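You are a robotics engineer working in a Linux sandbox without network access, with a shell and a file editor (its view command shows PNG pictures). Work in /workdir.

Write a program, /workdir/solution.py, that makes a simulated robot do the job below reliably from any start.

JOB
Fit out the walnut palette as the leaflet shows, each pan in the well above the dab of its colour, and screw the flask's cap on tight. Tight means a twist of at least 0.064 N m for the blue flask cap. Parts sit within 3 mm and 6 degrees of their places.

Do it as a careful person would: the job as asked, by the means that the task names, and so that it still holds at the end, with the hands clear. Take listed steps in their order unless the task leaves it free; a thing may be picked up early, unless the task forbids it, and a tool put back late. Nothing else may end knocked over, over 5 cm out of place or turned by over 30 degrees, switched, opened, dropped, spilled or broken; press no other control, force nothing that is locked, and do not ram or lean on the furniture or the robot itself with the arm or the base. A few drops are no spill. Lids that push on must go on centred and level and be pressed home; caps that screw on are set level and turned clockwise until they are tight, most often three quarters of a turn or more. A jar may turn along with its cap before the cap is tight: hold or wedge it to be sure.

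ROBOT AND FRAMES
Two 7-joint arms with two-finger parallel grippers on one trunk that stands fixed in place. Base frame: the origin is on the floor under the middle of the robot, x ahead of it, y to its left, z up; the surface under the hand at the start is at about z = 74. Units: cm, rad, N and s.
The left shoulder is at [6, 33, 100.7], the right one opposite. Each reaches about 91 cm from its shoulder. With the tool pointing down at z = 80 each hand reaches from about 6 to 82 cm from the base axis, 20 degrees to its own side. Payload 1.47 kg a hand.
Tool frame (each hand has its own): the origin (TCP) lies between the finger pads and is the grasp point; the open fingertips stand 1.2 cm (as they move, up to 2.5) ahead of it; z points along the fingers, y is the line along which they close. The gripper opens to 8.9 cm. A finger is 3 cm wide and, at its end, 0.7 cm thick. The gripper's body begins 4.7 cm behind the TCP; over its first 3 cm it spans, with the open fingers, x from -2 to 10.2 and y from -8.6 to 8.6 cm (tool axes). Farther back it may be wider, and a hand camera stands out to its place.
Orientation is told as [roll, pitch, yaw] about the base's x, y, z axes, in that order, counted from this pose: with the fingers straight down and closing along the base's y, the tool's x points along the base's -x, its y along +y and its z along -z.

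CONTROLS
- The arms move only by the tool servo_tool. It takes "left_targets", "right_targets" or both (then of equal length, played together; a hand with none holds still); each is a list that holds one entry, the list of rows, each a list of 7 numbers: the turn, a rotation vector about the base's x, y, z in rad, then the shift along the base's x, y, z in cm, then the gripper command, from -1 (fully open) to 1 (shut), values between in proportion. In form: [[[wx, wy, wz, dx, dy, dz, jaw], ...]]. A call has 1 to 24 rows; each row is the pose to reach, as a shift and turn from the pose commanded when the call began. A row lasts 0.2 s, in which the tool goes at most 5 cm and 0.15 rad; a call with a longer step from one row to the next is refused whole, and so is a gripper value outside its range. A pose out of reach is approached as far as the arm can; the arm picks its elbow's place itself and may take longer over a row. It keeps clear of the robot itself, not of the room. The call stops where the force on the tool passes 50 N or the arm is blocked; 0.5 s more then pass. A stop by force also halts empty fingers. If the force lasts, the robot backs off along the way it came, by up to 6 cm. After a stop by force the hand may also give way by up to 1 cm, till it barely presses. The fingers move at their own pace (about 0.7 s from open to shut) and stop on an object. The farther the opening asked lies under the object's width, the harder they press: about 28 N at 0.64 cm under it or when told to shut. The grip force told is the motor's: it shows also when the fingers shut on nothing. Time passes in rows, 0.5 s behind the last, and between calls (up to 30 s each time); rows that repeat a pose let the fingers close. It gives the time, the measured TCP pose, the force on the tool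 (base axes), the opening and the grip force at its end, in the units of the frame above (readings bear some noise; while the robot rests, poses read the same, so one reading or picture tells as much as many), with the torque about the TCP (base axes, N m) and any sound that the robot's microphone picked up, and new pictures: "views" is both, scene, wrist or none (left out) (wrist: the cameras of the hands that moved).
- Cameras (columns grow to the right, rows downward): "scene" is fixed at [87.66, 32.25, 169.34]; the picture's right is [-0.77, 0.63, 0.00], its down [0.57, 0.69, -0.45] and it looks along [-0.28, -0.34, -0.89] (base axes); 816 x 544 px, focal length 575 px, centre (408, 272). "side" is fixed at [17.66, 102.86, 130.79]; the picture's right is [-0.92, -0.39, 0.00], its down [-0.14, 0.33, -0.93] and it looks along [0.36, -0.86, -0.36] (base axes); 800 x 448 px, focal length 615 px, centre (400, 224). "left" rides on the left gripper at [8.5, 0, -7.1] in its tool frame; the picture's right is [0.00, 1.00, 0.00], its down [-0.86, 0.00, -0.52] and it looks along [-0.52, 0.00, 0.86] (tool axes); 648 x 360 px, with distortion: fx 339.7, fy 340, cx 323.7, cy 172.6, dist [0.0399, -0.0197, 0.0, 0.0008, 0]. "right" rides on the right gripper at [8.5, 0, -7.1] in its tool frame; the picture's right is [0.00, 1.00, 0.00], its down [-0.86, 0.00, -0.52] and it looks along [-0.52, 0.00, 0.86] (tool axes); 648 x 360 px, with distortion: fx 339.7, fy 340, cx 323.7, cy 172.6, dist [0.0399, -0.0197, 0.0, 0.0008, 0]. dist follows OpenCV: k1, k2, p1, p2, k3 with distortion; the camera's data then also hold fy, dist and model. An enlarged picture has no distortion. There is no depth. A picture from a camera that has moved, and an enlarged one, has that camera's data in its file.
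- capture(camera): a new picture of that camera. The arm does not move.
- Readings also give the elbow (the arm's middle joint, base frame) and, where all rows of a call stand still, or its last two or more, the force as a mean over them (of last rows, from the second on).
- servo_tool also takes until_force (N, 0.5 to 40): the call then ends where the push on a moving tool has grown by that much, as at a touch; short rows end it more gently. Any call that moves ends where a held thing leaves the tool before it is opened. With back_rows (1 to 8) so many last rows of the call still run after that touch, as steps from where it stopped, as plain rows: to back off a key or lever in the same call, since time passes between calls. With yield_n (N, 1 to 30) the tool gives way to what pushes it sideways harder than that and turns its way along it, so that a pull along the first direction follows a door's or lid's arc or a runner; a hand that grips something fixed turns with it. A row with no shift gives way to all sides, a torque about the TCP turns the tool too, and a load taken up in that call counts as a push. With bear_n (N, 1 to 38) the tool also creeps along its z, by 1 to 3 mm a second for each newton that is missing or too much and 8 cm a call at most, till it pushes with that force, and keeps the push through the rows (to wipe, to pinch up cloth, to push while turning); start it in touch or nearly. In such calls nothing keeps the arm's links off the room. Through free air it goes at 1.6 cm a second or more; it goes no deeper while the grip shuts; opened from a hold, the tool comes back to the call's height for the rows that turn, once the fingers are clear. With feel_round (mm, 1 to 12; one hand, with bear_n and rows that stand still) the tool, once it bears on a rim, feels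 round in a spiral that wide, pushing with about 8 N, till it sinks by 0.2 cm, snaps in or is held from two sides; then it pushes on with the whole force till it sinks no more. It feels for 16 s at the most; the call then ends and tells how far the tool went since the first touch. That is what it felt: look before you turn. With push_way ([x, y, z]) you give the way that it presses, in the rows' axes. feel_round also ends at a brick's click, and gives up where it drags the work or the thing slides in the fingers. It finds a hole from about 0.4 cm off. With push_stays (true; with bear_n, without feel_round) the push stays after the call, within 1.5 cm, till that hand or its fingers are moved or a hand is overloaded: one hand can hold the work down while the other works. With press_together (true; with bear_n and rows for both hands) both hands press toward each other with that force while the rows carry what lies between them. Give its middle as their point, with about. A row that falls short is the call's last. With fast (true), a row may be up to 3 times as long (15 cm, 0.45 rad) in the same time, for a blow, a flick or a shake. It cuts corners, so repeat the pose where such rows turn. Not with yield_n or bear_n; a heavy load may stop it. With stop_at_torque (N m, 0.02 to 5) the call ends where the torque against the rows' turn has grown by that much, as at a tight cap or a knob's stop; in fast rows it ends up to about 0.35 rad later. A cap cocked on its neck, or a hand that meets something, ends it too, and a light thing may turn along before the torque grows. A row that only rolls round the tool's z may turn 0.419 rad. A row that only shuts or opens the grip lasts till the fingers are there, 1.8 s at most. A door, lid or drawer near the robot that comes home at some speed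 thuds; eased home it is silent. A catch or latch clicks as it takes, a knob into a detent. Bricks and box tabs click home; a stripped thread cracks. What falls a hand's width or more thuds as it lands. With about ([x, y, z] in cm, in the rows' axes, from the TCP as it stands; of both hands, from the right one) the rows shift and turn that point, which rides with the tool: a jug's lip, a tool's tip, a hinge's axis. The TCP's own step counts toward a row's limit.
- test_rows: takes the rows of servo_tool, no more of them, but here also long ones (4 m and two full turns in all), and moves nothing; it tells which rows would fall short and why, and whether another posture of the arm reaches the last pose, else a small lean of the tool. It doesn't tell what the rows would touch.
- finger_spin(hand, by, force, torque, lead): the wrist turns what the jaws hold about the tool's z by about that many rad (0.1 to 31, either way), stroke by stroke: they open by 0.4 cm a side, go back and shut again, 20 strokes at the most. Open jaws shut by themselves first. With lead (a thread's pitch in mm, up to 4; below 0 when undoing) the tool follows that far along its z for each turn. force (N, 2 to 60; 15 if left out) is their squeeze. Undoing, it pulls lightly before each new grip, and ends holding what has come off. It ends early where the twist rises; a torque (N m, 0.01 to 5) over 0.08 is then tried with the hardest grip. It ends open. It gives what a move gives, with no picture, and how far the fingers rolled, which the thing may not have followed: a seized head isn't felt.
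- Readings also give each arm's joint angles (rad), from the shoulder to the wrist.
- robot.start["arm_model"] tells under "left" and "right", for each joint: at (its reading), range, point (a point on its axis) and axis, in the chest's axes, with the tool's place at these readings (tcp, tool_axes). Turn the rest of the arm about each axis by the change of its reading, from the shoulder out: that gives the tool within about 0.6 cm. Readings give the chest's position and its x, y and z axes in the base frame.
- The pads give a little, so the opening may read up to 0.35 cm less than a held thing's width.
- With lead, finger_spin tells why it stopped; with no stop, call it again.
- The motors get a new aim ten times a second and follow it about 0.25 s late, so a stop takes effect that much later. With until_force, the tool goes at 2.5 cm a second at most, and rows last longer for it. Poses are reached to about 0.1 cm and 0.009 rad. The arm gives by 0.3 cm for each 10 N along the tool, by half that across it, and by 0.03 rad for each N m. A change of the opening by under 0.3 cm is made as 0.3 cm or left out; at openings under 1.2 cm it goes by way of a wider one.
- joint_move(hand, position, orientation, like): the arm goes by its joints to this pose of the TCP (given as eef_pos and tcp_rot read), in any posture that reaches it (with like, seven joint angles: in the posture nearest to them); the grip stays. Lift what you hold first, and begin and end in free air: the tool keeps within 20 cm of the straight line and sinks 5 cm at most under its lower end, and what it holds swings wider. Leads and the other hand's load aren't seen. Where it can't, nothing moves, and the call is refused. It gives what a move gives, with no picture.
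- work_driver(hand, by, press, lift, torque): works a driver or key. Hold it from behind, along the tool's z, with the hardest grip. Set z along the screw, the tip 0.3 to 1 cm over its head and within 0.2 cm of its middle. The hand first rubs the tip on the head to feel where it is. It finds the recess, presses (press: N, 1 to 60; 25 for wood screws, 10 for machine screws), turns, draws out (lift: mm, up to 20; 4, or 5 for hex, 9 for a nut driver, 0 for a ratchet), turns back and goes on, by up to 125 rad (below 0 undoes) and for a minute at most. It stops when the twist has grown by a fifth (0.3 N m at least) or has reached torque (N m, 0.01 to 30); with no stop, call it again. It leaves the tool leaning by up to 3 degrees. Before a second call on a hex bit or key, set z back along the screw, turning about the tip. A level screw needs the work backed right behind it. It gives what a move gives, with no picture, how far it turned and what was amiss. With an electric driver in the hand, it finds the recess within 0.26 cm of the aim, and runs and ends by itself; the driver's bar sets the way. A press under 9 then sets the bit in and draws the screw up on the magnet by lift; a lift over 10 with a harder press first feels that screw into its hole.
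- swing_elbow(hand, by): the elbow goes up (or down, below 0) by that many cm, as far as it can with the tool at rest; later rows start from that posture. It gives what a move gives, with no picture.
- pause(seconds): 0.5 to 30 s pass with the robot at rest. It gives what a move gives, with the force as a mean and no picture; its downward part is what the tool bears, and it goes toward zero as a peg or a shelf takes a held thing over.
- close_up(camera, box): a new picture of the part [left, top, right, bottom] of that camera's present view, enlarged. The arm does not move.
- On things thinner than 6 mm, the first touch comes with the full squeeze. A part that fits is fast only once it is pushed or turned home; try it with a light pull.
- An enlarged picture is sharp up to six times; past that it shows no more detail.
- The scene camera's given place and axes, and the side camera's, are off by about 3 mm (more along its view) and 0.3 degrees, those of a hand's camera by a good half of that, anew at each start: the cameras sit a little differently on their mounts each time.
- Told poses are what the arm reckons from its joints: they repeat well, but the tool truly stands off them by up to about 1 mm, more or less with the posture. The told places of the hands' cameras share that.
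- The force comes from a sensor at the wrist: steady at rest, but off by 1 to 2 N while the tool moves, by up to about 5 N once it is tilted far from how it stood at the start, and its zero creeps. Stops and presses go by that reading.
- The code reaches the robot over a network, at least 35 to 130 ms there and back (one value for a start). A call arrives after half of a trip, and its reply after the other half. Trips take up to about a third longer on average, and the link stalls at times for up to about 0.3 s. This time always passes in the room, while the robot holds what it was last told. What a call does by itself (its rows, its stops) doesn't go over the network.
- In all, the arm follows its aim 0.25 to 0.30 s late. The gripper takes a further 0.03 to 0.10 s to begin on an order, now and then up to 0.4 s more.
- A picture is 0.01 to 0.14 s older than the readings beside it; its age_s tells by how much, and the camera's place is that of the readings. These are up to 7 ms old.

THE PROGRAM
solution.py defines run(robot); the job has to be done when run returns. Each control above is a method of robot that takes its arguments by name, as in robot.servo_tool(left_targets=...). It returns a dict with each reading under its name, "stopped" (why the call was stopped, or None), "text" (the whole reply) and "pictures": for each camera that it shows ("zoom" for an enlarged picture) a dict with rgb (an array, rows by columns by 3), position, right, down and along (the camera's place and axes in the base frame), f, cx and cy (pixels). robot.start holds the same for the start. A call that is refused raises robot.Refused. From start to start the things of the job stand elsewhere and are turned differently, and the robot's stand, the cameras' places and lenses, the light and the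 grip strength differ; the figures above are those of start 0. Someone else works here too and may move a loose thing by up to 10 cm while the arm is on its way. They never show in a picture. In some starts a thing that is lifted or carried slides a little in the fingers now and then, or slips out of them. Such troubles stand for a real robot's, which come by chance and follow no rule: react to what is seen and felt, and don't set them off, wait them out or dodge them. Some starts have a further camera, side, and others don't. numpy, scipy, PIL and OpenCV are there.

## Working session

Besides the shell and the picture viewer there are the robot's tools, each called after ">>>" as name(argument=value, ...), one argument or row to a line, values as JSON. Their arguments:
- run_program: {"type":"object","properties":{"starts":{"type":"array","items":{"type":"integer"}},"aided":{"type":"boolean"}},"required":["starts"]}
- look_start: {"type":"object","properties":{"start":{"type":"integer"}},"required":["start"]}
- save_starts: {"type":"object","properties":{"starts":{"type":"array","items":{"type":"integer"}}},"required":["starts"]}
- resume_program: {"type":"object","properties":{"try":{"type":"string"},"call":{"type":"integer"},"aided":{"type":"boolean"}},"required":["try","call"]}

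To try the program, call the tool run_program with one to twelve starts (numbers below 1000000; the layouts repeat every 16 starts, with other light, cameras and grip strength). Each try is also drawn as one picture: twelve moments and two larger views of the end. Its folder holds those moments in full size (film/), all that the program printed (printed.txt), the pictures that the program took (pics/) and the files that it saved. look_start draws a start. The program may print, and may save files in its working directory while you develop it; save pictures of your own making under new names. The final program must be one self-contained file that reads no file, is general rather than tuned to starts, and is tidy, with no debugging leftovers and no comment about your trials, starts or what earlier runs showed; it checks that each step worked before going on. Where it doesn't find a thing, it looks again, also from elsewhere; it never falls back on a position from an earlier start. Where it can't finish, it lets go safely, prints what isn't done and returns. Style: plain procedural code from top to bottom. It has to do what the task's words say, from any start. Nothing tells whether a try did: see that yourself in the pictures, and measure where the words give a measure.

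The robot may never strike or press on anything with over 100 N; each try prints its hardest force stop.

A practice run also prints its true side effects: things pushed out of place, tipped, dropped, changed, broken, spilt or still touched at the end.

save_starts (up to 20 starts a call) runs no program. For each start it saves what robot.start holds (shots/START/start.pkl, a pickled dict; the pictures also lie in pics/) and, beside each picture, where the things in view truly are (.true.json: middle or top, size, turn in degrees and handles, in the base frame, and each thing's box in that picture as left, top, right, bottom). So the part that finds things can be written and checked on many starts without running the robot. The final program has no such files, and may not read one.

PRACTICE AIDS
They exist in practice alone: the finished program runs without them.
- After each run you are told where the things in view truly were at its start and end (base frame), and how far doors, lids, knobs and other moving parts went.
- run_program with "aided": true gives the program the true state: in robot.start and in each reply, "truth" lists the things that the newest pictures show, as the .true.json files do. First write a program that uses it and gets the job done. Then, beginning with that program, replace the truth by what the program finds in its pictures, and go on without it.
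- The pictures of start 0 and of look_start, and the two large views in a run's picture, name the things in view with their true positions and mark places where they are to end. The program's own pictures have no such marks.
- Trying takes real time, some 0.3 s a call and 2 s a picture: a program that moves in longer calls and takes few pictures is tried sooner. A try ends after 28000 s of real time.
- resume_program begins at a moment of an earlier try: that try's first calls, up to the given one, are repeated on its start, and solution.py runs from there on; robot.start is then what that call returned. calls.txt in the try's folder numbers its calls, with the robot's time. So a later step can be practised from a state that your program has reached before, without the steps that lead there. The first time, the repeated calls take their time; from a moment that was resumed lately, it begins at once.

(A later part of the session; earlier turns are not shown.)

>>> run_program(
  starts=[100,101,102,103,104,105,106,107],
  aided=false,
)

```text
start 100: the program ran to its end; ended at 875 s after 529 calls; force stops 0; side effects: none; picture: runs/024_start100/film.png
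truly, at the start (base frame, cm): walnut palette middle [60.4, -16.4, 75.0], turned -88.0 degrees; yellow whole pan middle [68.3, 20.2, 74.6], turned 18.0 degrees; orange whole pan middle [53.1, 1.7, 74.6], turned -11.0 degrees; red whole pan middle [72.0, 5.8, 74.6], turned -79.0 degrees; pink whole pan middle [44.8, -25.1, 74.6], turned -1.0 degrees; purple whole pan middle [59.8, 17.4, 74.6], turned -161.0 degrees; green whole pan middle [53.4, 22.5, 74.6], turned -18.0 degrees; teal whole pan middle [62.5, 8.8, 74.6], turned 126.0 degrees; blue whole pan middle [34.0, 7.7, 74.6], turned 147.0 degrees; brown whole pan middle [75.2, -15.1, 74.6], turned -57.0 degrees; black whole pan middle [38.3, 0.8, 74.6], turned 105.0 degrees; china mixing dish middle [42.2, -33.2, 74.7], turned 20.0 degrees; blotting sponge middle [73.8, -26.9, 75.1], turned -177.0 degrees; steel water cup middle [59.9, -54.5, 75.6], turned -180.0 degrees; water flask middle [49.7, -46.3, 77.2], turned -7.0 degrees; travel brush middle [64.4, -40.9, 74.6], turned 116.0 degrees
truly, at the end (base frame, cm): walnut palette middle [60.4, -16.4, 75.0], turned -89.0 degrees; yellow whole pan middle [61.4, -6.2, 76.2], turned -89.0 degrees; orange whole pan middle [61.5, -8.7, 76.2], turned -88.0 degrees; red whole pan middle [61.5, -11.1, 76.2], turned -88.0 degrees; pink whole pan middle [61.6, -13.7, 76.2], turned 91.0 degrees; purple whole pan middle [61.6, -16.2, 76.2], turned 92.0 degrees; green whole pan middle [55.6, -6.3, 76.2], turned -88.0 degrees; teal whole pan middle [55.6, -8.9, 76.2], turned 91.0 degrees; blue whole pan middle [55.7, -11.3, 76.2], turned 91.0 degrees; brown whole pan middle [55.8, -13.8, 76.2], turned 91.0 degrees; black whole pan middle [55.8, -16.3, 76.2], turned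 91.0 degrees; china mixing dish middle [58.4, -20.7, 76.3], turned 92.0 degrees; blotting sponge middle [65.8, -20.6, 76.3], turned -88.0 degrees; steel water cup middle [57.2, -26.3, 76.8], turned -175.0 degrees; water flask middle [64.3, -26.1, 77.8], turned 92.0 degrees; travel brush middle [66.2, -11.1, 76.2], turned -88.0 degrees
purple: no grip, looking again
cap: fingers rolled 11.7 rad; the twist at the wrist rose to the torque asked for
All parts are in and the cap is tight.

start 101: the program ran to its end; ended at 834 s after 516 calls; force stops 0; side effects: none; picture: runs/024_start101/film.png
truly, at the start (base frame, cm): walnut palette middle [45.4, 5.8, 75.0], turned 37.0 degrees; yellow whole pan middle [61.8, 25.4, 74.6], turned -177.0 degrees; orange whole pan middle [58.7, 36.2, 74.6], turned 4.0 degrees; red whole pan middle [60.3, 43.9, 74.6], turned -33.0 degrees; pink whole pan middle [56.9, 28.0, 74.6], turned 74.0 degrees; purple whole pan middle [70.2, 17.0, 74.6], turned 27.0 degrees; green whole pan middle [71.4, 8.1, 74.6], turned 86.0 degrees; teal whole pan middle [76.2, 37.5, 74.6], turned -149.0 degrees; blue whole pan middle [39.6, 26.0, 74.6], turned 114.0 degrees; brown whole pan middle [70.8, 36.4, 74.6], turned 160.0 degrees; black whole pan middle [44.7, 23.4, 74.6], turned 144.0 degrees; china mixing dish middle [44.4, -23.1, 74.7], turned -48.0 degrees; blotting sponge middle [55.2, -27.7, 75.1], turned -101.0 degrees; steel water cup middle [66.5, -5.8, 75.6], turned -166.0 degrees; water flask middle [61.8, -32.7, 77.2], turned 80.0 degrees; travel brush middle [76.4, -27.8, 74.6], turned -65.0 degrees
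truly, at the end (base frame, cm): walnut palette middle [45.4, 5.8, 75.0], turned 37.0 degrees; yellow whole pan middle [36.5, 0.7, 76.2], turned -143.0 degrees; orange whole pan middle [38.5, 2.2, 76.2], turned 37.0 degrees; red whole pan middle [40.5, 3.7, 76.2], turned -143.0 degrees; pink whole pan middle [42.5, 5.2, 76.2], turned 37.0 degrees; purple whole pan middle [44.5, 6.7, 76.2], turned 37.0 degrees; green whole pan middle [39.9, -3.9, 76.2], turned 37.0 degrees; teal whole pan middle [42.0, -2.4, 76.2], turned -143.0 degrees; blue whole pan middle [44.0, -0.9, 76.2], turned 37.0 degrees; brown whole pan middle [46.0, 0.5, 76.2], turned 37.0 degrees; black whole pan middle [47.9, 2.1, 76.2], turned 37.0 degrees; china mixing dish middle [50.2, 6.7, 76.3], turned 37.0 degrees; blotting sponge middle [45.6, 12.6, 76.3], turned -143.0 degrees; steel water cup middle [55.4, 8.9, 76.8], turned -130.0 degrees; water flask middle [51.1, 14.6, 77.8], turned 38.0 degrees; travel brush middle [37.6, 7.4, 76.2], turned 37.0 degrees
teal: no grip, looking again
cap: fingers rolled 12.3 rad; the twist at the wrist rose to the torque asked for
All parts are in and the cap is tight.

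start 102: the program ran to its end; ended at 709 s after 440 calls; force stops 0; side effects: none; picture: runs/024_start102/film.png
truly, at the start (base frame, cm): walnut palette middle [57.8, -4.0, 75.0], turned -97.0 degrees; yellow whole pan middle [39.0, 24.5, 74.6], turned -32.0 degrees; orange whole pan middle [42.4, 1.7, 74.6], turned 40.0 degrees; red whole pan middle [58.3, 24.4, 74.6], turned 160.0 degrees; pink whole pan middle [52.3, 28.7, 74.6], turned -6.0 degrees; purple whole pan middle [71.1, 7.4, 74.6], turned -13.0 degrees; green whole pan middle [41.0, 10.4, 74.6], turned 33.0 degrees; teal whole pan middle [65.2, 14.6, 74.6], turned -75.0 degrees; blue whole pan middle [57.2, 13.1, 74.6], turned -137.0 degrees; brown whole pan middle [66.6, 19.0, 74.6], turned -111.0 degrees; black whole pan middle [39.9, -9.8, 74.6], turned 57.0 degrees; china mixing dish middle [39.2, -18.7, 74.7], turned -65.0 degrees; blotting sponge middle [63.1, -21.5, 75.1], turned 162.0 degrees; steel water cup middle [50.2, -22.6, 75.6], turned -6.0 degrees; water flask middle [52.3, -47.8, 77.2], turned -150.0 degrees; travel brush middle [71.9, -21.2, 74.6], turned -69.0 degrees
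truly, at the end (base frame, cm): walnut palette middle [57.8, -4.0, 75.0], turned -97.0 degrees; yellow whole pan middle [60.3, 5.9, 76.2], turned -97.0 degrees; orange whole pan middle [60.0, 3.4, 76.2], turned 82.0 degrees; red whole pan middle [59.8, 0.9, 76.2], turned 83.0 degrees; pink whole pan middle [59.4, -1.5, 76.2], turned -97.0 degrees; purple whole pan middle [59.1, -4.0, 76.2], turned -97.0 degrees; green whole pan middle [54.6, 6.6, 76.2], turned 83.0 degrees; teal whole pan middle [54.3, 4.2, 76.2], turned -97.0 degrees; blue whole pan middle [54.0, 1.7, 76.2], turned -97.0 degrees; brown whole pan middle [53.6, -0.8, 76.2], turned -98.0 degrees; black whole pan middle [53.3, -3.3, 76.2], turned 83.0 degrees; china mixing dish middle [55.1, -8.0, 76.3], turned -97.0 degrees; blotting sponge middle [62.5, -9.0, 76.3], turned -97.0 degrees; steel water cup middle [53.1, -13.3, 76.8], turned -9.0 degrees; water flask middle [60.2, -14.2, 77.8], turned -97.0 degrees; travel brush middle [64.3, 0.4, 76.2], turned -97.0 degrees
cap: fingers rolled 12.3 rad; the twist at the wrist rose to the torque asked for
All parts are in and the cap is tight.

start 103: the program ran to its end; ended at 844 s after 512 calls; force stops 0; side effects: none; picture: runs/024_start103/film.png
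truly, at the start (base frame, cm): walnut palette middle [55.5, 2.9, 75.0], turned -92.0 degrees; yellow whole pan middle [57.0, 31.7, 74.6], turned 47.0 degrees; orange whole pan middle [67.1, 21.1, 74.6], turned 64.0 degrees; red whole pan middle [64.7, 28.2, 74.6], turned -123.0 degrees; pink whole pan middle [73.3, 30.9, 74.6], turned 98.0 degrees; purple whole pan middle [32.1, 44.2, 74.6], turned 132.0 degrees; green whole pan middle [59.1, 23.8, 74.6], turned 132.0 degrees; teal whole pan middle [32.4, 16.5, 74.6], turned -71.0 degrees; blue whole pan middle [42.3, 26.4, 74.6], turned -59.0 degrees; brown whole pan middle [40.0, 10.3, 74.6], turned -8.0 degrees; black whole pan middle [49.2, 43.3, 74.6], turned 47.0 degrees; china mixing dish middle [39.4, -28.2, 74.7], turned -141.0 degrees; blotting sponge middle [45.9, -16.9, 75.1], turned 165.0 degrees; steel water cup middle [68.8, 8.1, 75.6], turned 33.0 degrees; water flask middle [69.4, -4.7, 77.2], turned 60.0 degrees; travel brush middle [67.4, -18.7, 74.6], turned 83.0 degrees
truly, at the end (base frame, cm): walnut palette middle [55.5, 2.9, 75.0], turned -92.0 degrees; yellow whole pan middle [57.2, 13.1, 76.2], turned 88.0 degrees; orange whole pan middle [57.1, 10.5, 76.2], turned 89.0 degrees; red whole pan middle [57.0, 8.0, 76.2], turned -92.0 degrees; pink whole pan middle [56.9, 5.6, 76.2], turned 88.0 degrees; purple whole pan middle [56.8, 3.1, 76.2], turned 88.0 degrees; green whole pan middle [51.3, 13.2, 76.2], turned 88.0 degrees; teal whole pan middle [51.3, 10.7, 76.2], turned -92.0 degrees; blue whole pan middle [51.2, 8.2, 76.2], turned -92.0 degrees; brown whole pan middle [51.1, 5.7, 76.2], turned -92.0 degrees; black whole pan middle [51.0, 3.2, 76.2], turned 88.0 degrees; china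 mixing dish middle [53.3, -1.3, 76.3], turned -92.0 degrees; blotting sponge middle [60.7, -1.6, 76.3], turned -92.0 degrees; steel water cup middle [51.7, -6.8, 76.8], turned 32.0 degrees; water flask middle [58.9, -7.0, 77.8], turned -91.0 degrees; travel brush middle [61.7, 7.9, 76.2], turned -92.0 degrees
purple: slipped out of the fingers
cap: fingers rolled 12.2 rad; the twist at the wrist rose to the torque asked for
All parts are in and the cap is tight.

start 104: the program ran to its end; ended at 782 s after 457 calls; force stops 0; side effects: none; picture: runs/024_start104/film.png
truly, at the start (base frame, cm): walnut palette middle [54.6, -11.1, 75.0], turned -89.0 degrees; yellow whole pan middle [52.3, 17.7, 74.6], turned -41.0 degrees; orange whole pan middle [63.0, 9.8, 74.6], turned 85.0 degrees; red whole pan middle [74.9, 21.7, 74.6], turned 132.0 degrees; pink whole pan middle [38.5, -5.2, 74.6], turned 24.0 degrees; purple whole pan middle [66.0, 23.3, 74.6], turned -142.0 degrees; green whole pan middle [39.8, -12.5, 74.6], turned -45.0 degrees; teal whole pan middle [55.6, 11.0, 74.6], turned -88.0 degrees; blue whole pan middle [30.0, 19.7, 74.6], turned 118.0 degrees; brown whole pan middle [48.4, 9.4, 74.6], turned -45.0 degrees; black whole pan middle [59.0, 17.6, 74.6], turned 72.0 degrees; china mixing dish middle [41.8, -41.8, 74.7], turned 41.0 degrees; blotting sponge middle [48.6, -32.7, 75.1], turned -94.0 degrees; steel water cup middle [71.4, -40.3, 75.6], turned -146.0 degrees; water flask middle [69.3, -28.1, 77.2], turned 36.0 degrees; travel brush middle [70.5, -9.3, 74.6], turned 119.0 degrees
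truly, at the end (base frame, cm): walnut palette middle [54.6, -11.1, 75.0], turned -89.0 degrees; yellow whole pan middle [55.8, -0.8, 76.2], turned -89.0 degrees; orange whole pan middle [55.8, -3.4, 76.2], turned 91.0 degrees; red whole pan middle [55.8, -5.8, 76.2], turned 91.0 degrees; pink whole pan middle [55.8, -8.4, 76.2], turned 91.0 degrees; purple whole pan middle [55.9, -10.9, 76.2], turned 91.0 degrees; green whole pan middle [50.0, -1.0, 76.2], turned -89.0 degrees; teal whole pan middle [50.0, -3.4, 76.2], turned -89.0 degrees; blue whole pan middle [50.1, -5.9, 76.2], turned 91.0 degrees; brown whole pan middle [50.1, -8.5, 76.2], turned -89.0 degrees; black whole pan middle [50.1, -11.0, 76.2], turned 91.0 degrees; china mixing dish middle [52.6, -15.4, 76.3], turned 91.0 degrees; blotting sponge middle [59.9, -15.2, 76.3], turned -89.0 degrees; steel water cup middle [51.3, -20.9, 76.8], turned -146.0 degrees; water flask middle [58.5, -20.8, 77.8], turned 92.0 degrees; travel brush middle [60.6, -5.8, 76.2], turned -89.0 degrees
cap: no grip, looking again
cap: fingers rolled 11.7 rad; the twist at the wrist rose to the torque asked for
All parts are in and the cap is tight.

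start 105: the program ran to its end; ended at 776 s after 495 calls; force stops 0; side effects: none; picture: runs/024_start105/film.png
truly, at the start (base frame, cm): walnut palette middle [56.0, -6.7, 75.0], turned -89.0 degrees; yellow whole pan middle [69.2, 6.1, 74.6], turned -18.0 degrees; orange whole pan middle [57.8, 10.8, 74.6], turned 46.0 degrees; red whole pan middle [57.9, 22.2, 74.6], turned 40.0 degrees; pink whole pan middle [50.2, 34.0, 74.6], turned -150.0 degrees; purple whole pan middle [32.3, 15.5, 74.6], turned 99.0 degrees; green whole pan middle [48.4, 15.4, 74.6], turned -156.0 degrees; teal whole pan middle [42.3, 14.4, 74.6], turned 124.0 degrees; blue whole pan middle [38.4, 20.6, 74.6], turned -150.0 degrees; brown whole pan middle [35.6, -6.7, 74.6], turned -100.0 degrees; black whole pan middle [43.3, -2.2, 74.6], turned 116.0 degrees; china mixing dish middle [57.9, -30.0, 74.7], turned -162.0 degrees; blotting sponge middle [77.0, -28.0, 75.1], turned -157.0 degrees; steel water cup middle [68.6, -41.2, 75.6], turned -142.0 degrees; water flask middle [40.7, -28.3, 77.2], turned -129.0 degrees; travel brush middle [67.9, -16.9, 74.6], turned 103.0 degrees
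truly, at the end (base frame, cm): walnut palette middle [56.0, -6.7, 75.0], turned -89.0 degrees; yellow whole pan middle [57.2, 3.5, 76.2], turned -89.0 degrees; orange whole pan middle [57.2, 1.0, 76.2], turned 91.0 degrees; red whole pan middle [57.2, -1.5, 76.2], turned 91.0 degrees; pink whole pan middle [57.3, -4.0, 76.2], turned 91.0 degrees; purple whole pan middle [57.3, -6.5, 76.2], turned 91.0 degrees; green whole pan middle [51.4, 3.5, 76.2], turned -89.0 degrees; teal whole pan middle [51.4, 0.9, 76.2], turned 91.0 degrees; blue whole pan middle [51.5, -1.5, 76.2], turned -89.0 degrees; brown whole pan middle [51.5, -4.0, 76.2], turned -89.0 degrees; black whole pan middle [51.5, -6.6, 76.2], turned 91.0 degrees; china mixing dish middle [54.0, -11.0, 76.3], turned -89.0 degrees; blotting sponge middle [61.4, -10.9, 76.3], turned -89.0 degrees; steel water cup middle [52.7, -16.5, 76.8], turned -100.0 degrees; water flask middle [59.8, -16.5, 77.8], turned -88.0 degrees; travel brush middle [61.9, -1.5, 76.2], turned -89.0 degrees
dish: slipped out of the fingers
cap: fingers rolled 12.5 rad; the twist at the wrist rose to the torque asked for
All parts are in and the cap is tight.

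start 106: the program ran to its end; ended at 705 s after 435 calls; force stops 0; side effects: none; picture: runs/024_start106/film.png
truly, at the start (base frame, cm): walnut palette middle [48.4, -3.7, 75.0], turned -170.0 degrees; yellow whole pan middle [56.7, 35.6, 74.6], turned -157.0 degrees; orange whole pan middle [59.7, 10.5, 74.6], turned -123.0 degrees; red whole pan middle [48.0, 38.9, 74.6], turned 116.0 degrees; pink whole pan middle [51.7, 9.5, 74.6], turned -80.0 degrees; purple whole pan middle [44.6, 9.9, 74.6], turned 155.0 degrees; green whole pan middle [44.7, 15.3, 74.6], turned -174.0 degrees; teal whole pan middle [69.4, 33.3, 74.6], turned 72.0 degrees; blue whole pan middle [32.5, 12.5, 74.6], turned 169.0 degrees; brown whole pan middle [60.2, 27.1, 74.6], turned 38.0 degrees; black whole pan middle [66.3, -0.4, 74.6], turned -72.0 degrees; china mixing dish middle [45.8, -29.2, 74.7], turned 19.0 degrees; blotting sponge middle [60.4, -32.8, 75.1], turned 75.0 degrees; steel water cup middle [52.2, -19.8, 75.6], turned 77.0 degrees; water flask middle [58.5, -23.4, 77.2], turned 11.0 degrees; travel brush middle [73.8, -27.2, 74.6], turned -61.0 degrees
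truly, at the end (base frame, cm): walnut palette middle [48.3, -3.7, 75.0], turned -170.0 degrees; yellow whole pan middle [58.6, -3.2, 76.2], turned -170.0 degrees; orange whole pan middle [56.2, -3.6, 76.2], turned -171.0 degrees; red whole pan middle [53.7, -4.0, 76.2], turned 10.0 degrees; pink whole pan middle [51.2, -4.5, 76.2], turned -171.0 degrees; purple whole pan middle [48.8, -4.9, 76.2], turned -170.0 degrees; green whole pan middle [57.6, 2.5, 76.2], turned -170.0 degrees; teal whole pan middle [55.1, 2.1, 76.2], turned 9.0 degrees; blue whole pan middle [52.7, 1.6, 76.2], turned -170.0 degrees; brown whole pan middle [50.2, 1.2, 76.2], turned 10.0 degrees; black whole pan middle [47.8, 0.8, 76.2], turned 10.0 degrees; china mixing dish middle [43.8, -2.3, 76.3], turned 10.0 degrees; blotting sponge middle [45.0, -9.6, 76.3], turned -170.0 degrees; steel water cup middle [38.1, -1.8, 76.8], turned 92.0 degrees; water flask middle [39.3, -9.0, 77.8], turned 11.0 degrees; travel brush middle [54.3, -8.7, 76.2], turned -171.0 degrees
cap: fingers rolled 12.2 rad; the twist at the wrist rose to the torque asked for
All parts are in and the cap is tight.

start 107: the program ran to its end; ended at 1244 s after 721 calls; force stops 0; side effects: none; picture: runs/024_start107/film.png
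truly, at the start (base frame, cm): walnut palette middle [48.8, 4.6, 75.0], turned 10.0 degrees; yellow whole pan middle [57.7, 19.4, 74.6], turned 118.0 degrees; orange whole pan middle [67.5, -0.2, 74.6], turned 135.0 degrees; red whole pan middle [41.4, 27.9, 74.6], turned 95.0 degrees; pink whole pan middle [57.7, 28.1, 74.6], turned 91.0 degrees; purple whole pan middle [42.2, 42.5, 74.6], turned 40.0 degrees; green whole pan middle [69.5, 6.7, 74.6], turned -134.0 degrees; teal whole pan middle [63.1, 19.0, 74.6], turned 96.0 degrees; blue whole pan middle [38.3, 32.9, 74.6], turned 25.0 degrees; brown whole pan middle [59.5, 35.6, 74.6], turned -66.0 degrees; black whole pan middle [74.8, 10.6, 74.6], turned 153.0 degrees; china mixing dish middle [52.7, -31.0, 74.7], turned 83.0 degrees; blotting sponge middle [68.5, -25.4, 75.1], turned -57.0 degrees; steel water cup middle [70.7, -13.2, 75.6], turned -2.0 degrees; water flask middle [50.1, -12.7, 77.2], turned -28.0 degrees; travel brush middle [80.2, -25.4, 74.6], turned -48.0 degrees
truly, at the end (base frame, cm): walnut palette middle [48.8, 4.6, 75.0], turned 10.0 degrees; yellow whole pan middle [38.5, 4.0, 76.2], turned -170.0 degrees; orange whole pan middle [41.0, 4.5, 76.2], turned -169.0 degrees; red whole pan middle [43.4, 5.0, 76.2], turned 11.0 degrees; pink whole pan middle [45.9, 5.4, 76.2], turned 11.0 degrees; purple whole pan middle [48.4, 5.9, 76.2], turned 10.0 degrees; green whole pan middle [39.6, -1.6, 76.2], turned -170.0 degrees; teal whole pan middle [42.0, -1.2, 76.2], turned 10.0 degrees; blue whole pan middle [44.5, -0.7, 76.2], turned 10.0 degrees; brown whole pan middle [47.0, -0.3, 76.2], turned -170.0 degrees; black whole pan middle [49.4, 0.2, 76.2], turned -170.0 degrees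; china mixing dish middle [53.4, 3.3, 76.3], turned -169.0 degrees; blotting sponge middle [52.0, 10.6, 76.3], turned 10.0 degrees; steel water cup middle [59.1, 3.0, 76.8], turned 11.0 degrees; water flask middle [57.8, 10.1, 77.8], turned 11.0 degrees; travel brush middle [42.5, 9.6, 76.2], turned 11.0 degrees
pink: slipped out of the fingers
orange: no grip, looking again
dish: slipped out of the fingers
sponge: slipped out of the fingers
cap: fingers rolled 12.1 rad; the twist at the wrist rose to the torque asked for
All parts are in and the cap is tight.
```

```bash
cd /workdir && md5sum solution.py && ls runs | tail -12
```

```text
bb398c5aa2b81201cdf0f2c6efef8c1e  solution.py
023_start56
023_start58
023_start60
023_start62
024_start100
024_start101
024_start102
024_start103
024_start104
024_start105
024_start106
024_start107
```

>>> run_program(
  starts=[108,109,110,111,112,113,114,115],
  aided=false,
)

```text
start 108: the program ran to its end; ended at 825 s after 495 calls; force stops 0; side effects: none; picture: runs/025_start108/film.png
truly, at the start (base frame, cm): walnut palette middle [42.6, 4.6, 75.0], turned -145.0 degrees; yellow whole pan middle [41.2, 23.1, 74.6], turned 20.0 degrees; orange whole pan middle [54.6, 33.9, 74.6], turned -17.0 degrees; red whole pan middle [72.3, 15.8, 74.6], turned 122.0 degrees; pink whole pan middle [68.0, 40.0, 74.6], turned 57.0 degrees; purple whole pan middle [66.0, 29.7, 74.6], turned 54.0 degrees; green whole pan middle [56.7, 24.4, 74.6], turned 94.0 degrees; teal whole pan middle [38.4, 28.7, 74.6], turned -158.0 degrees; blue whole pan middle [61.2, 9.9, 74.6], turned -55.0 degrees; brown whole pan middle [63.1, 21.6, 74.6], turned -75.0 degrees; black whole pan middle [47.8, 43.7, 74.6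], turned 149.0 degrees; china mixing dish middle [56.7, -14.0, 74.7], turned -78.0 degrees; blotting sponge middle [64.6, -5.4, 75.1], turned 100.0 degrees; steel water cup middle [35.9, -19.0, 75.6], turned 7.0 degrees; water flask middle [51.1, -29.2, 77.2], turned -43.0 degrees; travel brush middle [73.3, -13.1, 74.6], turned 82.0 degrees
truly, at the end (base frame, cm): walnut palette middle [42.6, 4.6, 75.0], turned -145.0 degrees; yellow whole pan middle [51.7, 9.4, 76.2], turned 35.0 degrees; orange whole pan middle [49.6, 8.0, 76.2], turned 35.0 degrees; red whole pan middle [47.6, 6.6, 76.2], turned 35.0 degrees; pink whole pan middle [45.5, 5.1, 76.2], turned 35.0 degrees; purple whole pan middle [43.5, 3.7, 76.2], turned 35.0 degrees; green whole pan middle [48.4, 14.2, 76.2], turned 35.0 degrees; teal whole pan middle [46.3, 12.7, 76.2], turned -145.0 degrees; blue whole pan middle [44.3, 11.3, 76.2], turned -145.0 degrees; brown whole pan middle [42.2, 9.9, 76.2], turned -145.0 degrees; black whole pan middle [40.2, 8.4, 76.2], turned 35.0 degrees; china mixing dish middle [37.9, 3.9, 76.3], turned 35.0 degrees; blotting sponge middle [42.1, -2.2, 76.3], turned 35.0 degrees; steel water cup middle [32.6, 1.8, 76.8], turned 42.0 degrees; water flask middle [36.7, -4.0, 77.8], turned 36.0 degrees; travel brush middle [50.2, 2.7, 76.2], turned -145.0 degrees
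teal: slipped out of the fingers
cap: fingers rolled 12.1 rad; the twist at the wrist rose to the torque asked for
All parts are in and the cap is tight.

start 109: the program ran to its end; ended at 1017 s after 604 calls; force stops 0; side effects: none; picture: runs/025_start109/film.png
truly, at the start (base frame, cm): walnut palette middle [60.6, -11.9, 75.0], turned 173.0 degrees; yellow whole pan middle [37.0, 16.7, 74.6], turned 33.0 degrees; orange whole pan middle [64.6, 12.9, 74.6], turned -79.0 degrees; red whole pan middle [68.0, 5.1, 74.6], turned 83.0 degrees; pink whole pan middle [60.1, 1.4, 74.6], turned -118.0 degrees; purple whole pan middle [50.7, 11.3, 74.6], turned 28.0 degrees; green whole pan middle [47.9, -27.2, 74.6], turned -106.0 degrees; teal whole pan middle [56.3, 16.4, 74.6], turned 90.0 degrees; blue whole pan middle [75.3, 11.6, 74.6], turned -119.0 degrees; brown whole pan middle [43.7, -0.2, 74.6], turned 95.0 degrees; black whole pan middle [31.6, 3.8, 74.6], turned -31.0 degrees; china mixing dish middle [37.5, -19.9, 74.7], turned -14.0 degrees; blotting sponge middle [58.1, -50.5, 75.1], turned 70.0 degrees; steel water cup middle [29.9, -35.2, 75.6], turned 40.0 degrees; water flask middle [49.5, -55.3, 77.2], turned 49.0 degrees; travel brush middle [56.6, -35.0, 74.6], turned -136.0 degrees
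truly, at the end (base frame, cm): walnut palette middle [60.7, -11.9, 75.0], turned 173.0 degrees; yellow whole pan middle [70.6, -14.4, 76.2], turned 173.0 degrees; orange whole pan middle [68.2, -14.1, 76.2], turned 173.0 degrees; red whole pan middle [65.7, -13.8, 76.2], turned -8.0 degrees; pink whole pan middle [63.2, -13.6, 76.2], turned 173.0 degrees; purple whole pan middle [60.7, -13.2, 76.2], turned -7.0 degrees; green whole pan middle [71.3, -8.7, 76.2], turned 173.0 degrees; teal whole pan middle [68.9, -8.4, 76.2], turned -7.0 degrees; blue whole pan middle [66.4, -8.1, 76.2], turned 173.0 degrees; brown whole pan middle [63.9, -7.8, 76.2], turned -7.0 degrees; black whole pan middle [61.4, -7.5, 76.2], turned -7.0 degrees; china mixing dish middle [56.6, -9.3, 76.3], turned -7.0 degrees; blotting sponge middle [55.7, -16.6, 76.3], turned 173.0 degrees; steel water cup middle [51.4, -7.3, 76.8], turned 84.0 degrees; water flask middle [50.5, -14.4, 77.8], turned 174.0 degrees; travel brush middle [65.1, -18.5, 76.2], turned 173.0 degrees
flask: slipped out of the fingers
flask: slipped out of the fingers
cap: fingers rolled 12.4 rad; the twist at the wrist rose to the torque asked for
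All parts are in and the cap is tight.

start 110: the program ran to its end; ended at 937 s after 693 calls; force stops 0; side effects: none; picture: runs/025_start110/film.png
truly, at the start (base frame, cm): walnut palette middle [56.1, -4.7, 75.0], turned -95.0 degrees; yellow whole pan middle [32.3, 13.6, 74.6], turned -172.0 degrees; orange whole pan middle [68.4, 25.6, 74.6], turned 7.0 degrees; red whole pan middle [50.1, 15.2, 74.6], turned 159.0 degrees; pink whole pan middle [71.7, 19.4, 74.6], turned -101.0 degrees; purple whole pan middle [55.3, 18.7, 74.6], turned 26.0 degrees; green whole pan middle [33.3, -9.1, 74.6], turned -69.0 degrees; teal whole pan middle [58.3, 30.5, 74.6], turned -167.0 degrees; blue whole pan middle [66.8, 15.9, 74.6], turned 131.0 degrees; brown whole pan middle [51.7, 28.0, 74.6], turned -110.0 degrees; black whole pan middle [72.2, 9.2, 74.6], turned -48.0 degrees; china mixing dish middle [57.9, -32.3, 74.7], turned 138.0 degrees; blotting sponge middle [49.1, -32.6, 75.1], turned -141.0 degrees; steel water cup middle [68.1, -32.3, 75.6], turned 70.0 degrees; water flask middle [60.2, 13.2, 77.2], turned -160.0 degrees; travel brush middle [70.7, -1.5, 74.6], turned -120.0 degrees
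truly, at the end (base frame, cm): walnut palette middle [56.0, -4.9, 75.0], turned -96.0 degrees; yellow whole pan middle [58.4, 5.1, 76.2], turned -96.0 degrees; orange whole pan middle [58.1, 2.6, 76.2], turned -96.0 degrees; red whole pan middle [57.9, 0.1, 76.2], turned 84.0 degrees; pink whole pan middle [57.6, -2.4, 76.2], turned -96.0 degrees; purple whole pan middle [57.3, -4.8, 76.2], turned 84.0 degrees; green whole pan middle [52.6, 5.7, 76.2], turned -96.0 degrees; teal whole pan middle [52.4, 3.2, 76.2], turned 84.0 degrees; blue whole pan middle [52.1, 0.7, 76.2], turned -96.0 degrees; brown whole pan middle [51.9, -1.8, 76.2], turned -96.0 degrees; black whole pan middle [51.6, -4.3, 76.2], turned -96.0 degrees; china mixing dish middle [53.5, -9.0, 76.3], turned 84.0 degrees; blotting sponge middle [60.8, -9.8, 76.3], turned -96.0 degrees; steel water cup middle [51.6, -14.3, 76.8], turned 103.0 degrees; water flask middle [58.6, -15.1, 77.8], turned -95.0 degrees; travel brush middle [62.5, -0.4, 76.2], turned -96.0 degrees
brush: not in, taking it back to the table
cap: fingers rolled 12.3 rad; the twist at the wrist rose to the torque asked for
All parts are in and the cap is tight.

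start 111: the program ran to its end; ended at 745 s after 458 calls; force stops 0; side effects: none; picture: runs/025_start111/film.png
truly, at the start (base frame, cm): walnut palette middle [47.8, -10.8, 75.0], turned 164.0 degrees; yellow whole pan middle [58.0, 26.4, 74.6], turned 73.0 degrees; orange whole pan middle [48.4, 8.6, 74.6], turned -157.0 degrees; red whole pan middle [54.2, 4.9, 74.6], turned 88.0 degrees; pink whole pan middle [60.4, 18.3, 74.6], turned -129.0 degrees; purple whole pan middle [68.6, -2.6, 74.6], turned -125.0 degrees; green whole pan middle [75.8, 8.4, 74.6], turned -125.0 degrees; teal whole pan middle [35.9, 18.2, 74.6], turned 123.0 degrees; blue whole pan middle [65.7, -14.7, 74.6], turned -145.0 degrees; brown whole pan middle [43.9, 6.0, 74.6], turned -29.0 degrees; black whole pan middle [61.7, 8.4, 74.6], turned -120.0 degrees; china mixing dish middle [71.8, -10.3, 74.7], turned -6.0 degrees; blotting sponge middle [47.5, -38.0, 75.1], turned -89.0 degrees; steel water cup middle [69.7, -32.7, 75.6], turned 163.0 degrees; water flask middle [65.7, -24.7, 77.2], turned 176.0 degrees; travel brush middle [64.3, -49.8, 74.6], turned -33.0 degrees
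truly, at the end (base frame, cm): walnut palette middle [47.8, -10.8, 75.0], turned 164.0 degrees; yellow whole pan middle [57.3, -14.9, 76.2], turned -16.0 degrees; orange whole pan middle [54.8, -14.1, 76.2], turned 164.0 degrees; red whole pan middle [52.5, -13.5, 76.2], turned -16.0 degrees; pink whole pan middle [50.1, -12.8, 76.2], turned 164.0 degrees; purple whole pan middle [47.7, -12.1, 76.2], turned 164.0 degrees; green whole pan middle [58.9, -9.2, 76.2], turned 164.0 degrees; teal whole pan middle [56.5, -8.6, 76.2], turned 164.0 degrees; blue whole pan middle [54.1, -7.9, 76.2], turned 164.0 degrees; brown whole pan middle [51.7, -7.2, 76.2], turned -16.0 degrees; black whole pan middle [49.2, -6.6, 76.2], turned 164.0 degrees; china mixing dish middle [44.3, -7.6, 76.3], turned -16.0 degrees; blotting sponge middle [42.3, -14.7, 76.3], turned -16.0 degrees; steel water cup middle [39.4, -4.7, 76.8], turned -166.0 degrees; water flask middle [37.4, -11.7, 77.8], turned 165.0 degrees; travel brush middle [51.2, -18.0, 76.2], turned 164.0 degrees
cap: fingers rolled 12.1 rad; the twist at the wrist rose to the torque asked for
All parts are in and the cap is tight.

start 112: the program ran to its end; ended at 731 s after 449 calls; force stops 0; side effects: none; picture: runs/025_start112/film.png
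truly, at the start (base frame, cm): walnut palette middle [61.3, -14.7, 75.0], turned -90.0 degrees; yellow whole pan middle [56.8, 5.1, 74.6], turned -3.0 degrees; orange whole pan middle [42.4, 16.8, 74.6], turned -61.0 degrees; red whole pan middle [59.3, 19.5, 74.6], turned -145.0 degrees; pink whole pan middle [62.0, 4.8, 74.6], turned 75.0 degrees; purple whole pan middle [68.3, 7.6, 74.6], turned 143.0 degrees; green whole pan middle [51.0, 9.9, 74.6], turned 39.0 degrees; teal whole pan middle [71.2, 13.3, 74.6], turned 145.0 degrees; blue whole pan middle [40.2, 9.2, 74.6], turned 87.0 degrees; brown whole pan middle [76.1, 0.9, 74.6], turned -40.0 degrees; black whole pan middle [76.6, 27.5, 74.6], turned -137.0 degrees; china mixing dish middle [45.6, -28.6, 74.7], turned 156.0 degrees; blotting sponge middle [74.5, -19.2, 75.1], turned 107.0 degrees; steel water cup middle [60.4, -55.5, 75.6], turned 144.0 degrees; water flask middle [43.8, -7.4, 77.2], turned 46.0 degrees; travel brush middle [63.5, -39.6, 74.6], turned 43.0 degrees
truly, at the end (base frame, cm): walnut palette middle [61.2, -14.7, 75.0], turned -90.0 degrees; yellow whole pan middle [62.6, -4.5, 76.2], turned -90.0 degrees; orange whole pan middle [62.6, -7.0, 76.2], turned -90.0 degrees; red whole pan middle [62.6, -9.5, 76.2], turned -90.0 degrees; pink whole pan middle [62.6, -12.0, 76.2], turned 90.0 degrees; purple whole pan middle [62.6, -14.5, 76.2], turned 90.0 degrees; green whole pan middle [56.9, -4.5, 76.2], turned 90.0 degrees; teal whole pan middle [56.8, -7.0, 76.2], turned 90.0 degrees; blue whole pan middle [56.8, -9.4, 76.2], turned 89.0 degrees; brown whole pan middle [56.8, -11.9, 76.2], turned -90.0 degrees; black whole pan middle [56.7, -14.5, 76.2], turned 90.0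 degrees; china mixing dish middle [59.1, -19.0, 76.3], turned 90.0 degrees; blotting sponge middle [66.5, -19.1, 76.3], turned 89.0 degrees; steel water cup middle [57.7, -24.5, 76.8], turned 144.0 degrees; water flask middle [64.8, -24.5, 77.8], turned 90.0 degrees; travel brush middle [67.4, -9.5, 76.2], turned -90.0 degrees
cap: fingers rolled 11.7 rad; the twist at the wrist rose to the torque asked for
All parts are in and the cap is tight.

start 113: the program ran to its end; ended at 758 s after 508 calls; force stops 0; side effects: none; picture: runs/025_start113/film.png
truly, at the start (base frame, cm): walnut palette middle [43.2, -17.2, 75.0], turned -179.0 degrees; yellow whole pan middle [37.0, 1.9, 74.6], turned 118.0 degrees; orange whole pan middle [49.0, 24.1, 74.6], turned 16.0 degrees; red whole pan middle [39.9, 8.7, 74.6], turned 4.0 degrees; pink whole pan middle [54.3, 3.0, 74.6], turned 57.0 degrees; purple whole pan middle [68.8, -13.3, 74.6], turned 8.0 degrees; green whole pan middle [48.9, 16.1, 74.6], turned -41.0 degrees; teal whole pan middle [59.8, -8.0, 74.6], turned -70.0 degrees; blue whole pan middle [72.1, 18.1, 74.6], turned 119.0 degrees; brown whole pan middle [49.9, 8.5, 74.6], turned 75.0 degrees; black whole pan middle [68.0, 11.2, 74.6], turned -148.0 degrees; china mixing dish middle [54.7, -46.0, 74.7], turned 168.0 degrees; blotting sponge middle [44.8, -35.9, 75.1], turned -129.0 degrees; steel water cup middle [75.7, -48.6, 75.6], turned 72.0 degrees; water flask middle [57.4, -32.0, 77.2], turned -4.0 degrees; travel brush middle [68.9, -35.2, 74.6], turned 120.0 degrees
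truly, at the end (base frame, cm): walnut palette middle [43.2, -17.2, 75.0], turned -179.0 degrees; yellow whole pan middle [53.4, -18.3, 76.2], turned 1.0 degrees; orange whole pan middle [50.9, -18.3, 76.2], turned -179.0 degrees; red whole pan middle [48.4, -18.4, 76.2], turned 1.0 degrees; pink whole pan middle [45.9, -18.4, 76.2], turned 1.0 degrees; purple whole pan middle [43.4, -18.5, 76.2], turned 1.0 degrees; green whole pan middle [53.3, -12.5, 76.2], turned 1.0 degrees; teal whole pan middle [50.9, -12.5, 76.2], turned 1.0 degrees; blue whole pan middle [48.4, -12.6, 76.2], turned -179.0 degrees; brown whole pan middle [45.8, -12.6, 76.2], turned 1.0 degrees; black whole pan middle [43.3, -12.7, 76.2], turned -179.0 degrees; china mixing dish middle [38.9, -15.1, 76.3], turned -179.0 degrees; blotting sponge middle [39.0, -22.6, 76.3], turned -179.0 degrees; steel water cup middle [33.4, -13.8, 76.8], turned 117.0 degrees; water flask middle [33.5, -21.0, 77.8], turned 2.0 degrees; travel brush middle [48.5, -23.0, 76.2], turned -179.0 degrees
cap: fingers rolled 12.4 rad; the twist at the wrist rose to the torque asked for
All parts are in and the cap is tight.

start 114: the program ran to its end; ended at 812 s after 490 calls; force stops 0; side effects: none; picture: runs/025_start114/film.png
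truly, at the start (base frame, cm): walnut palette middle [62.5, -6.6, 75.0], turned -93.0 degrees; yellow whole pan middle [46.0, 18.6, 74.6], turned 129.0 degrees; orange whole pan middle [48.8, 4.7, 74.6], turned 43.0 degrees; red whole pan middle [61.1, 14.7, 74.6], turned -158.0 degrees; pink whole pan middle [82.2, 9.2, 74.6], turned 84.0 degrees; purple whole pan middle [54.0, 10.6, 74.6], turned -20.0 degrees; green whole pan middle [55.6, 29.8, 74.6], turned 60.0 degrees; teal whole pan middle [54.5, 19.3, 74.6], turned -5.0 degrees; blue whole pan middle [73.2, 21.4, 74.6], turned 68.0 degrees; brown whole pan middle [63.4, 20.1, 74.6], turned -96.0 degrees; black whole pan middle [49.3, -8.3, 74.6], turned 29.0 degrees; china mixing dish middle [35.0, -22.8, 74.7], turned -44.0 degrees; blotting sponge middle [74.0, -26.4, 75.1], turned -144.0 degrees; steel water cup middle [61.0, -44.8, 75.6], turned -72.0 degrees; water flask middle [62.2, -34.6, 77.2], turned -118.0 degrees; travel brush middle [61.0, -24.3, 74.6], turned 13.0 degrees
truly, at the end (base frame, cm): walnut palette middle [62.5, -6.6, 75.0], turned -93.0 degrees; yellow whole pan middle [64.4, 3.5, 76.2], turned 87.0 degrees; orange whole pan middle [64.2, 1.0, 76.2], turned 87.0 degrees; red whole pan middle [64.0, -1.5, 76.2], turned -93.0 degrees; pink whole pan middle [63.9, -4.0, 76.2], turned -93.0 degrees; purple whole pan middle [63.8, -6.5, 76.2], turned -93.0 degrees; green whole pan middle [58.5, 3.8, 76.2], turned 87.0 degrees; teal whole pan middle [58.4, 1.3, 76.2], turned -93.0 degrees; blue whole pan middle [58.3, -1.2, 76.2], turned 87.0 degrees; brown whole pan middle [58.1, -3.7, 76.2], turned -93.0 degrees; black whole pan middle [58.0, -6.2, 76.2], turned 87.0 degrees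; china mixing dish middle [60.1, -10.8, 76.3], turned -93.0 degrees; blotting sponge middle [67.6, -11.3, 76.3], turned -93.0 degrees; steel water cup middle [58.4, -16.3, 76.8], turned -29.0 degrees; water flask middle [65.6, -16.6, 77.8], turned -92.0 degrees; travel brush middle [68.8, -1.7, 76.2], turned -92.0 degrees
cap: fingers rolled 12.3 rad; the twist at the wrist rose to the torque asked for
All parts are in and the cap is tight.

start 115: the program ran to its end; ended at 775 s after 476 calls; force stops 0; side effects: none; picture: runs/025_start115/film.png
truly, at the start (base frame, cm): walnut palette middle [65.3, 5.2, 75.0], turned -91.0 degrees; yellow whole pan middle [79.2, 10.6, 74.6], turned 59.0 degrees; orange whole pan middle [79.6, 40.1, 74.6], turned 160.0 degrees; red whole pan middle [49.6, 27.2, 74.6], turned -106.0 degrees; pink whole pan middle [68.0, 29.2, 74.6], turned 153.0 degrees; purple whole pan middle [54.5, 32.2, 74.6], turned 172.0 degrees; green whole pan middle [75.8, 32.9, 74.6], turned -60.0 degrees; teal whole pan middle [77.5, 27.6, 74.6], turned 44.0 degrees; blue whole pan middle [61.8, 40.2, 74.6], turned 116.0 degrees; brown whole pan middle [59.4, 23.6, 74.6], turned -72.0 degrees; black whole pan middle [77.7, 21.5, 74.6], turned 148.0 degrees; china mixing dish middle [48.2, 7.0, 74.7], turned -147.0 degrees; blotting sponge middle [59.9, -25.5, 75.1], turned -113.0 degrees; steel water cup middle [43.7, -12.3, 75.6], turned -129.0 degrees; water flask middle [80.1, -26.4, 77.2], turned -56.0 degrees; travel brush middle [62.0, -15.9, 74.6], turned -38.0 degrees
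truly, at the end (base frame, cm): walnut palette middle [65.3, 5.2, 75.0], turned -91.0 degrees; yellow whole pan middle [66.7, 15.4, 76.2], turned 89.0 degrees; orange whole pan middle [66.7, 12.9, 76.2], turned -91.0 degrees; red whole pan middle [66.7, 10.3, 76.2], turned -91.0 degrees; pink whole pan middle [66.6, 7.9, 76.2], turned 89.0 degrees; purple whole pan middle [66.6, 5.3, 76.2], turned 89.0 degrees; green whole pan middle [60.9, 15.4, 76.2], turned -91.0 degrees; teal whole pan middle [60.9, 13.0, 76.2], turned 89.0 degrees; blue whole pan middle [60.8, 10.5, 76.2], turned 89.0 degrees; brown whole pan middle [60.8, 8.0, 76.2], turned -91.0 degrees; black whole pan middle [60.8, 5.5, 76.2], turned 89.0 degrees; china mixing dish middle [63.0, 0.9, 76.3], turned -91.0 degrees; blotting sponge middle [70.4, 0.8, 76.3], turned -91.0 degrees; steel water cup middle [61.6, -4.5, 76.8], turned -128.0 degrees; water flask middle [68.8, -4.7, 77.8], turned -90.0 degrees; travel brush middle [71.3, 10.3, 76.2], turned -91.0 degrees
cap: fingers rolled 12.3 rad; the twist at the wrist rose to the torque asked for
All parts are in and the cap is tight.
```

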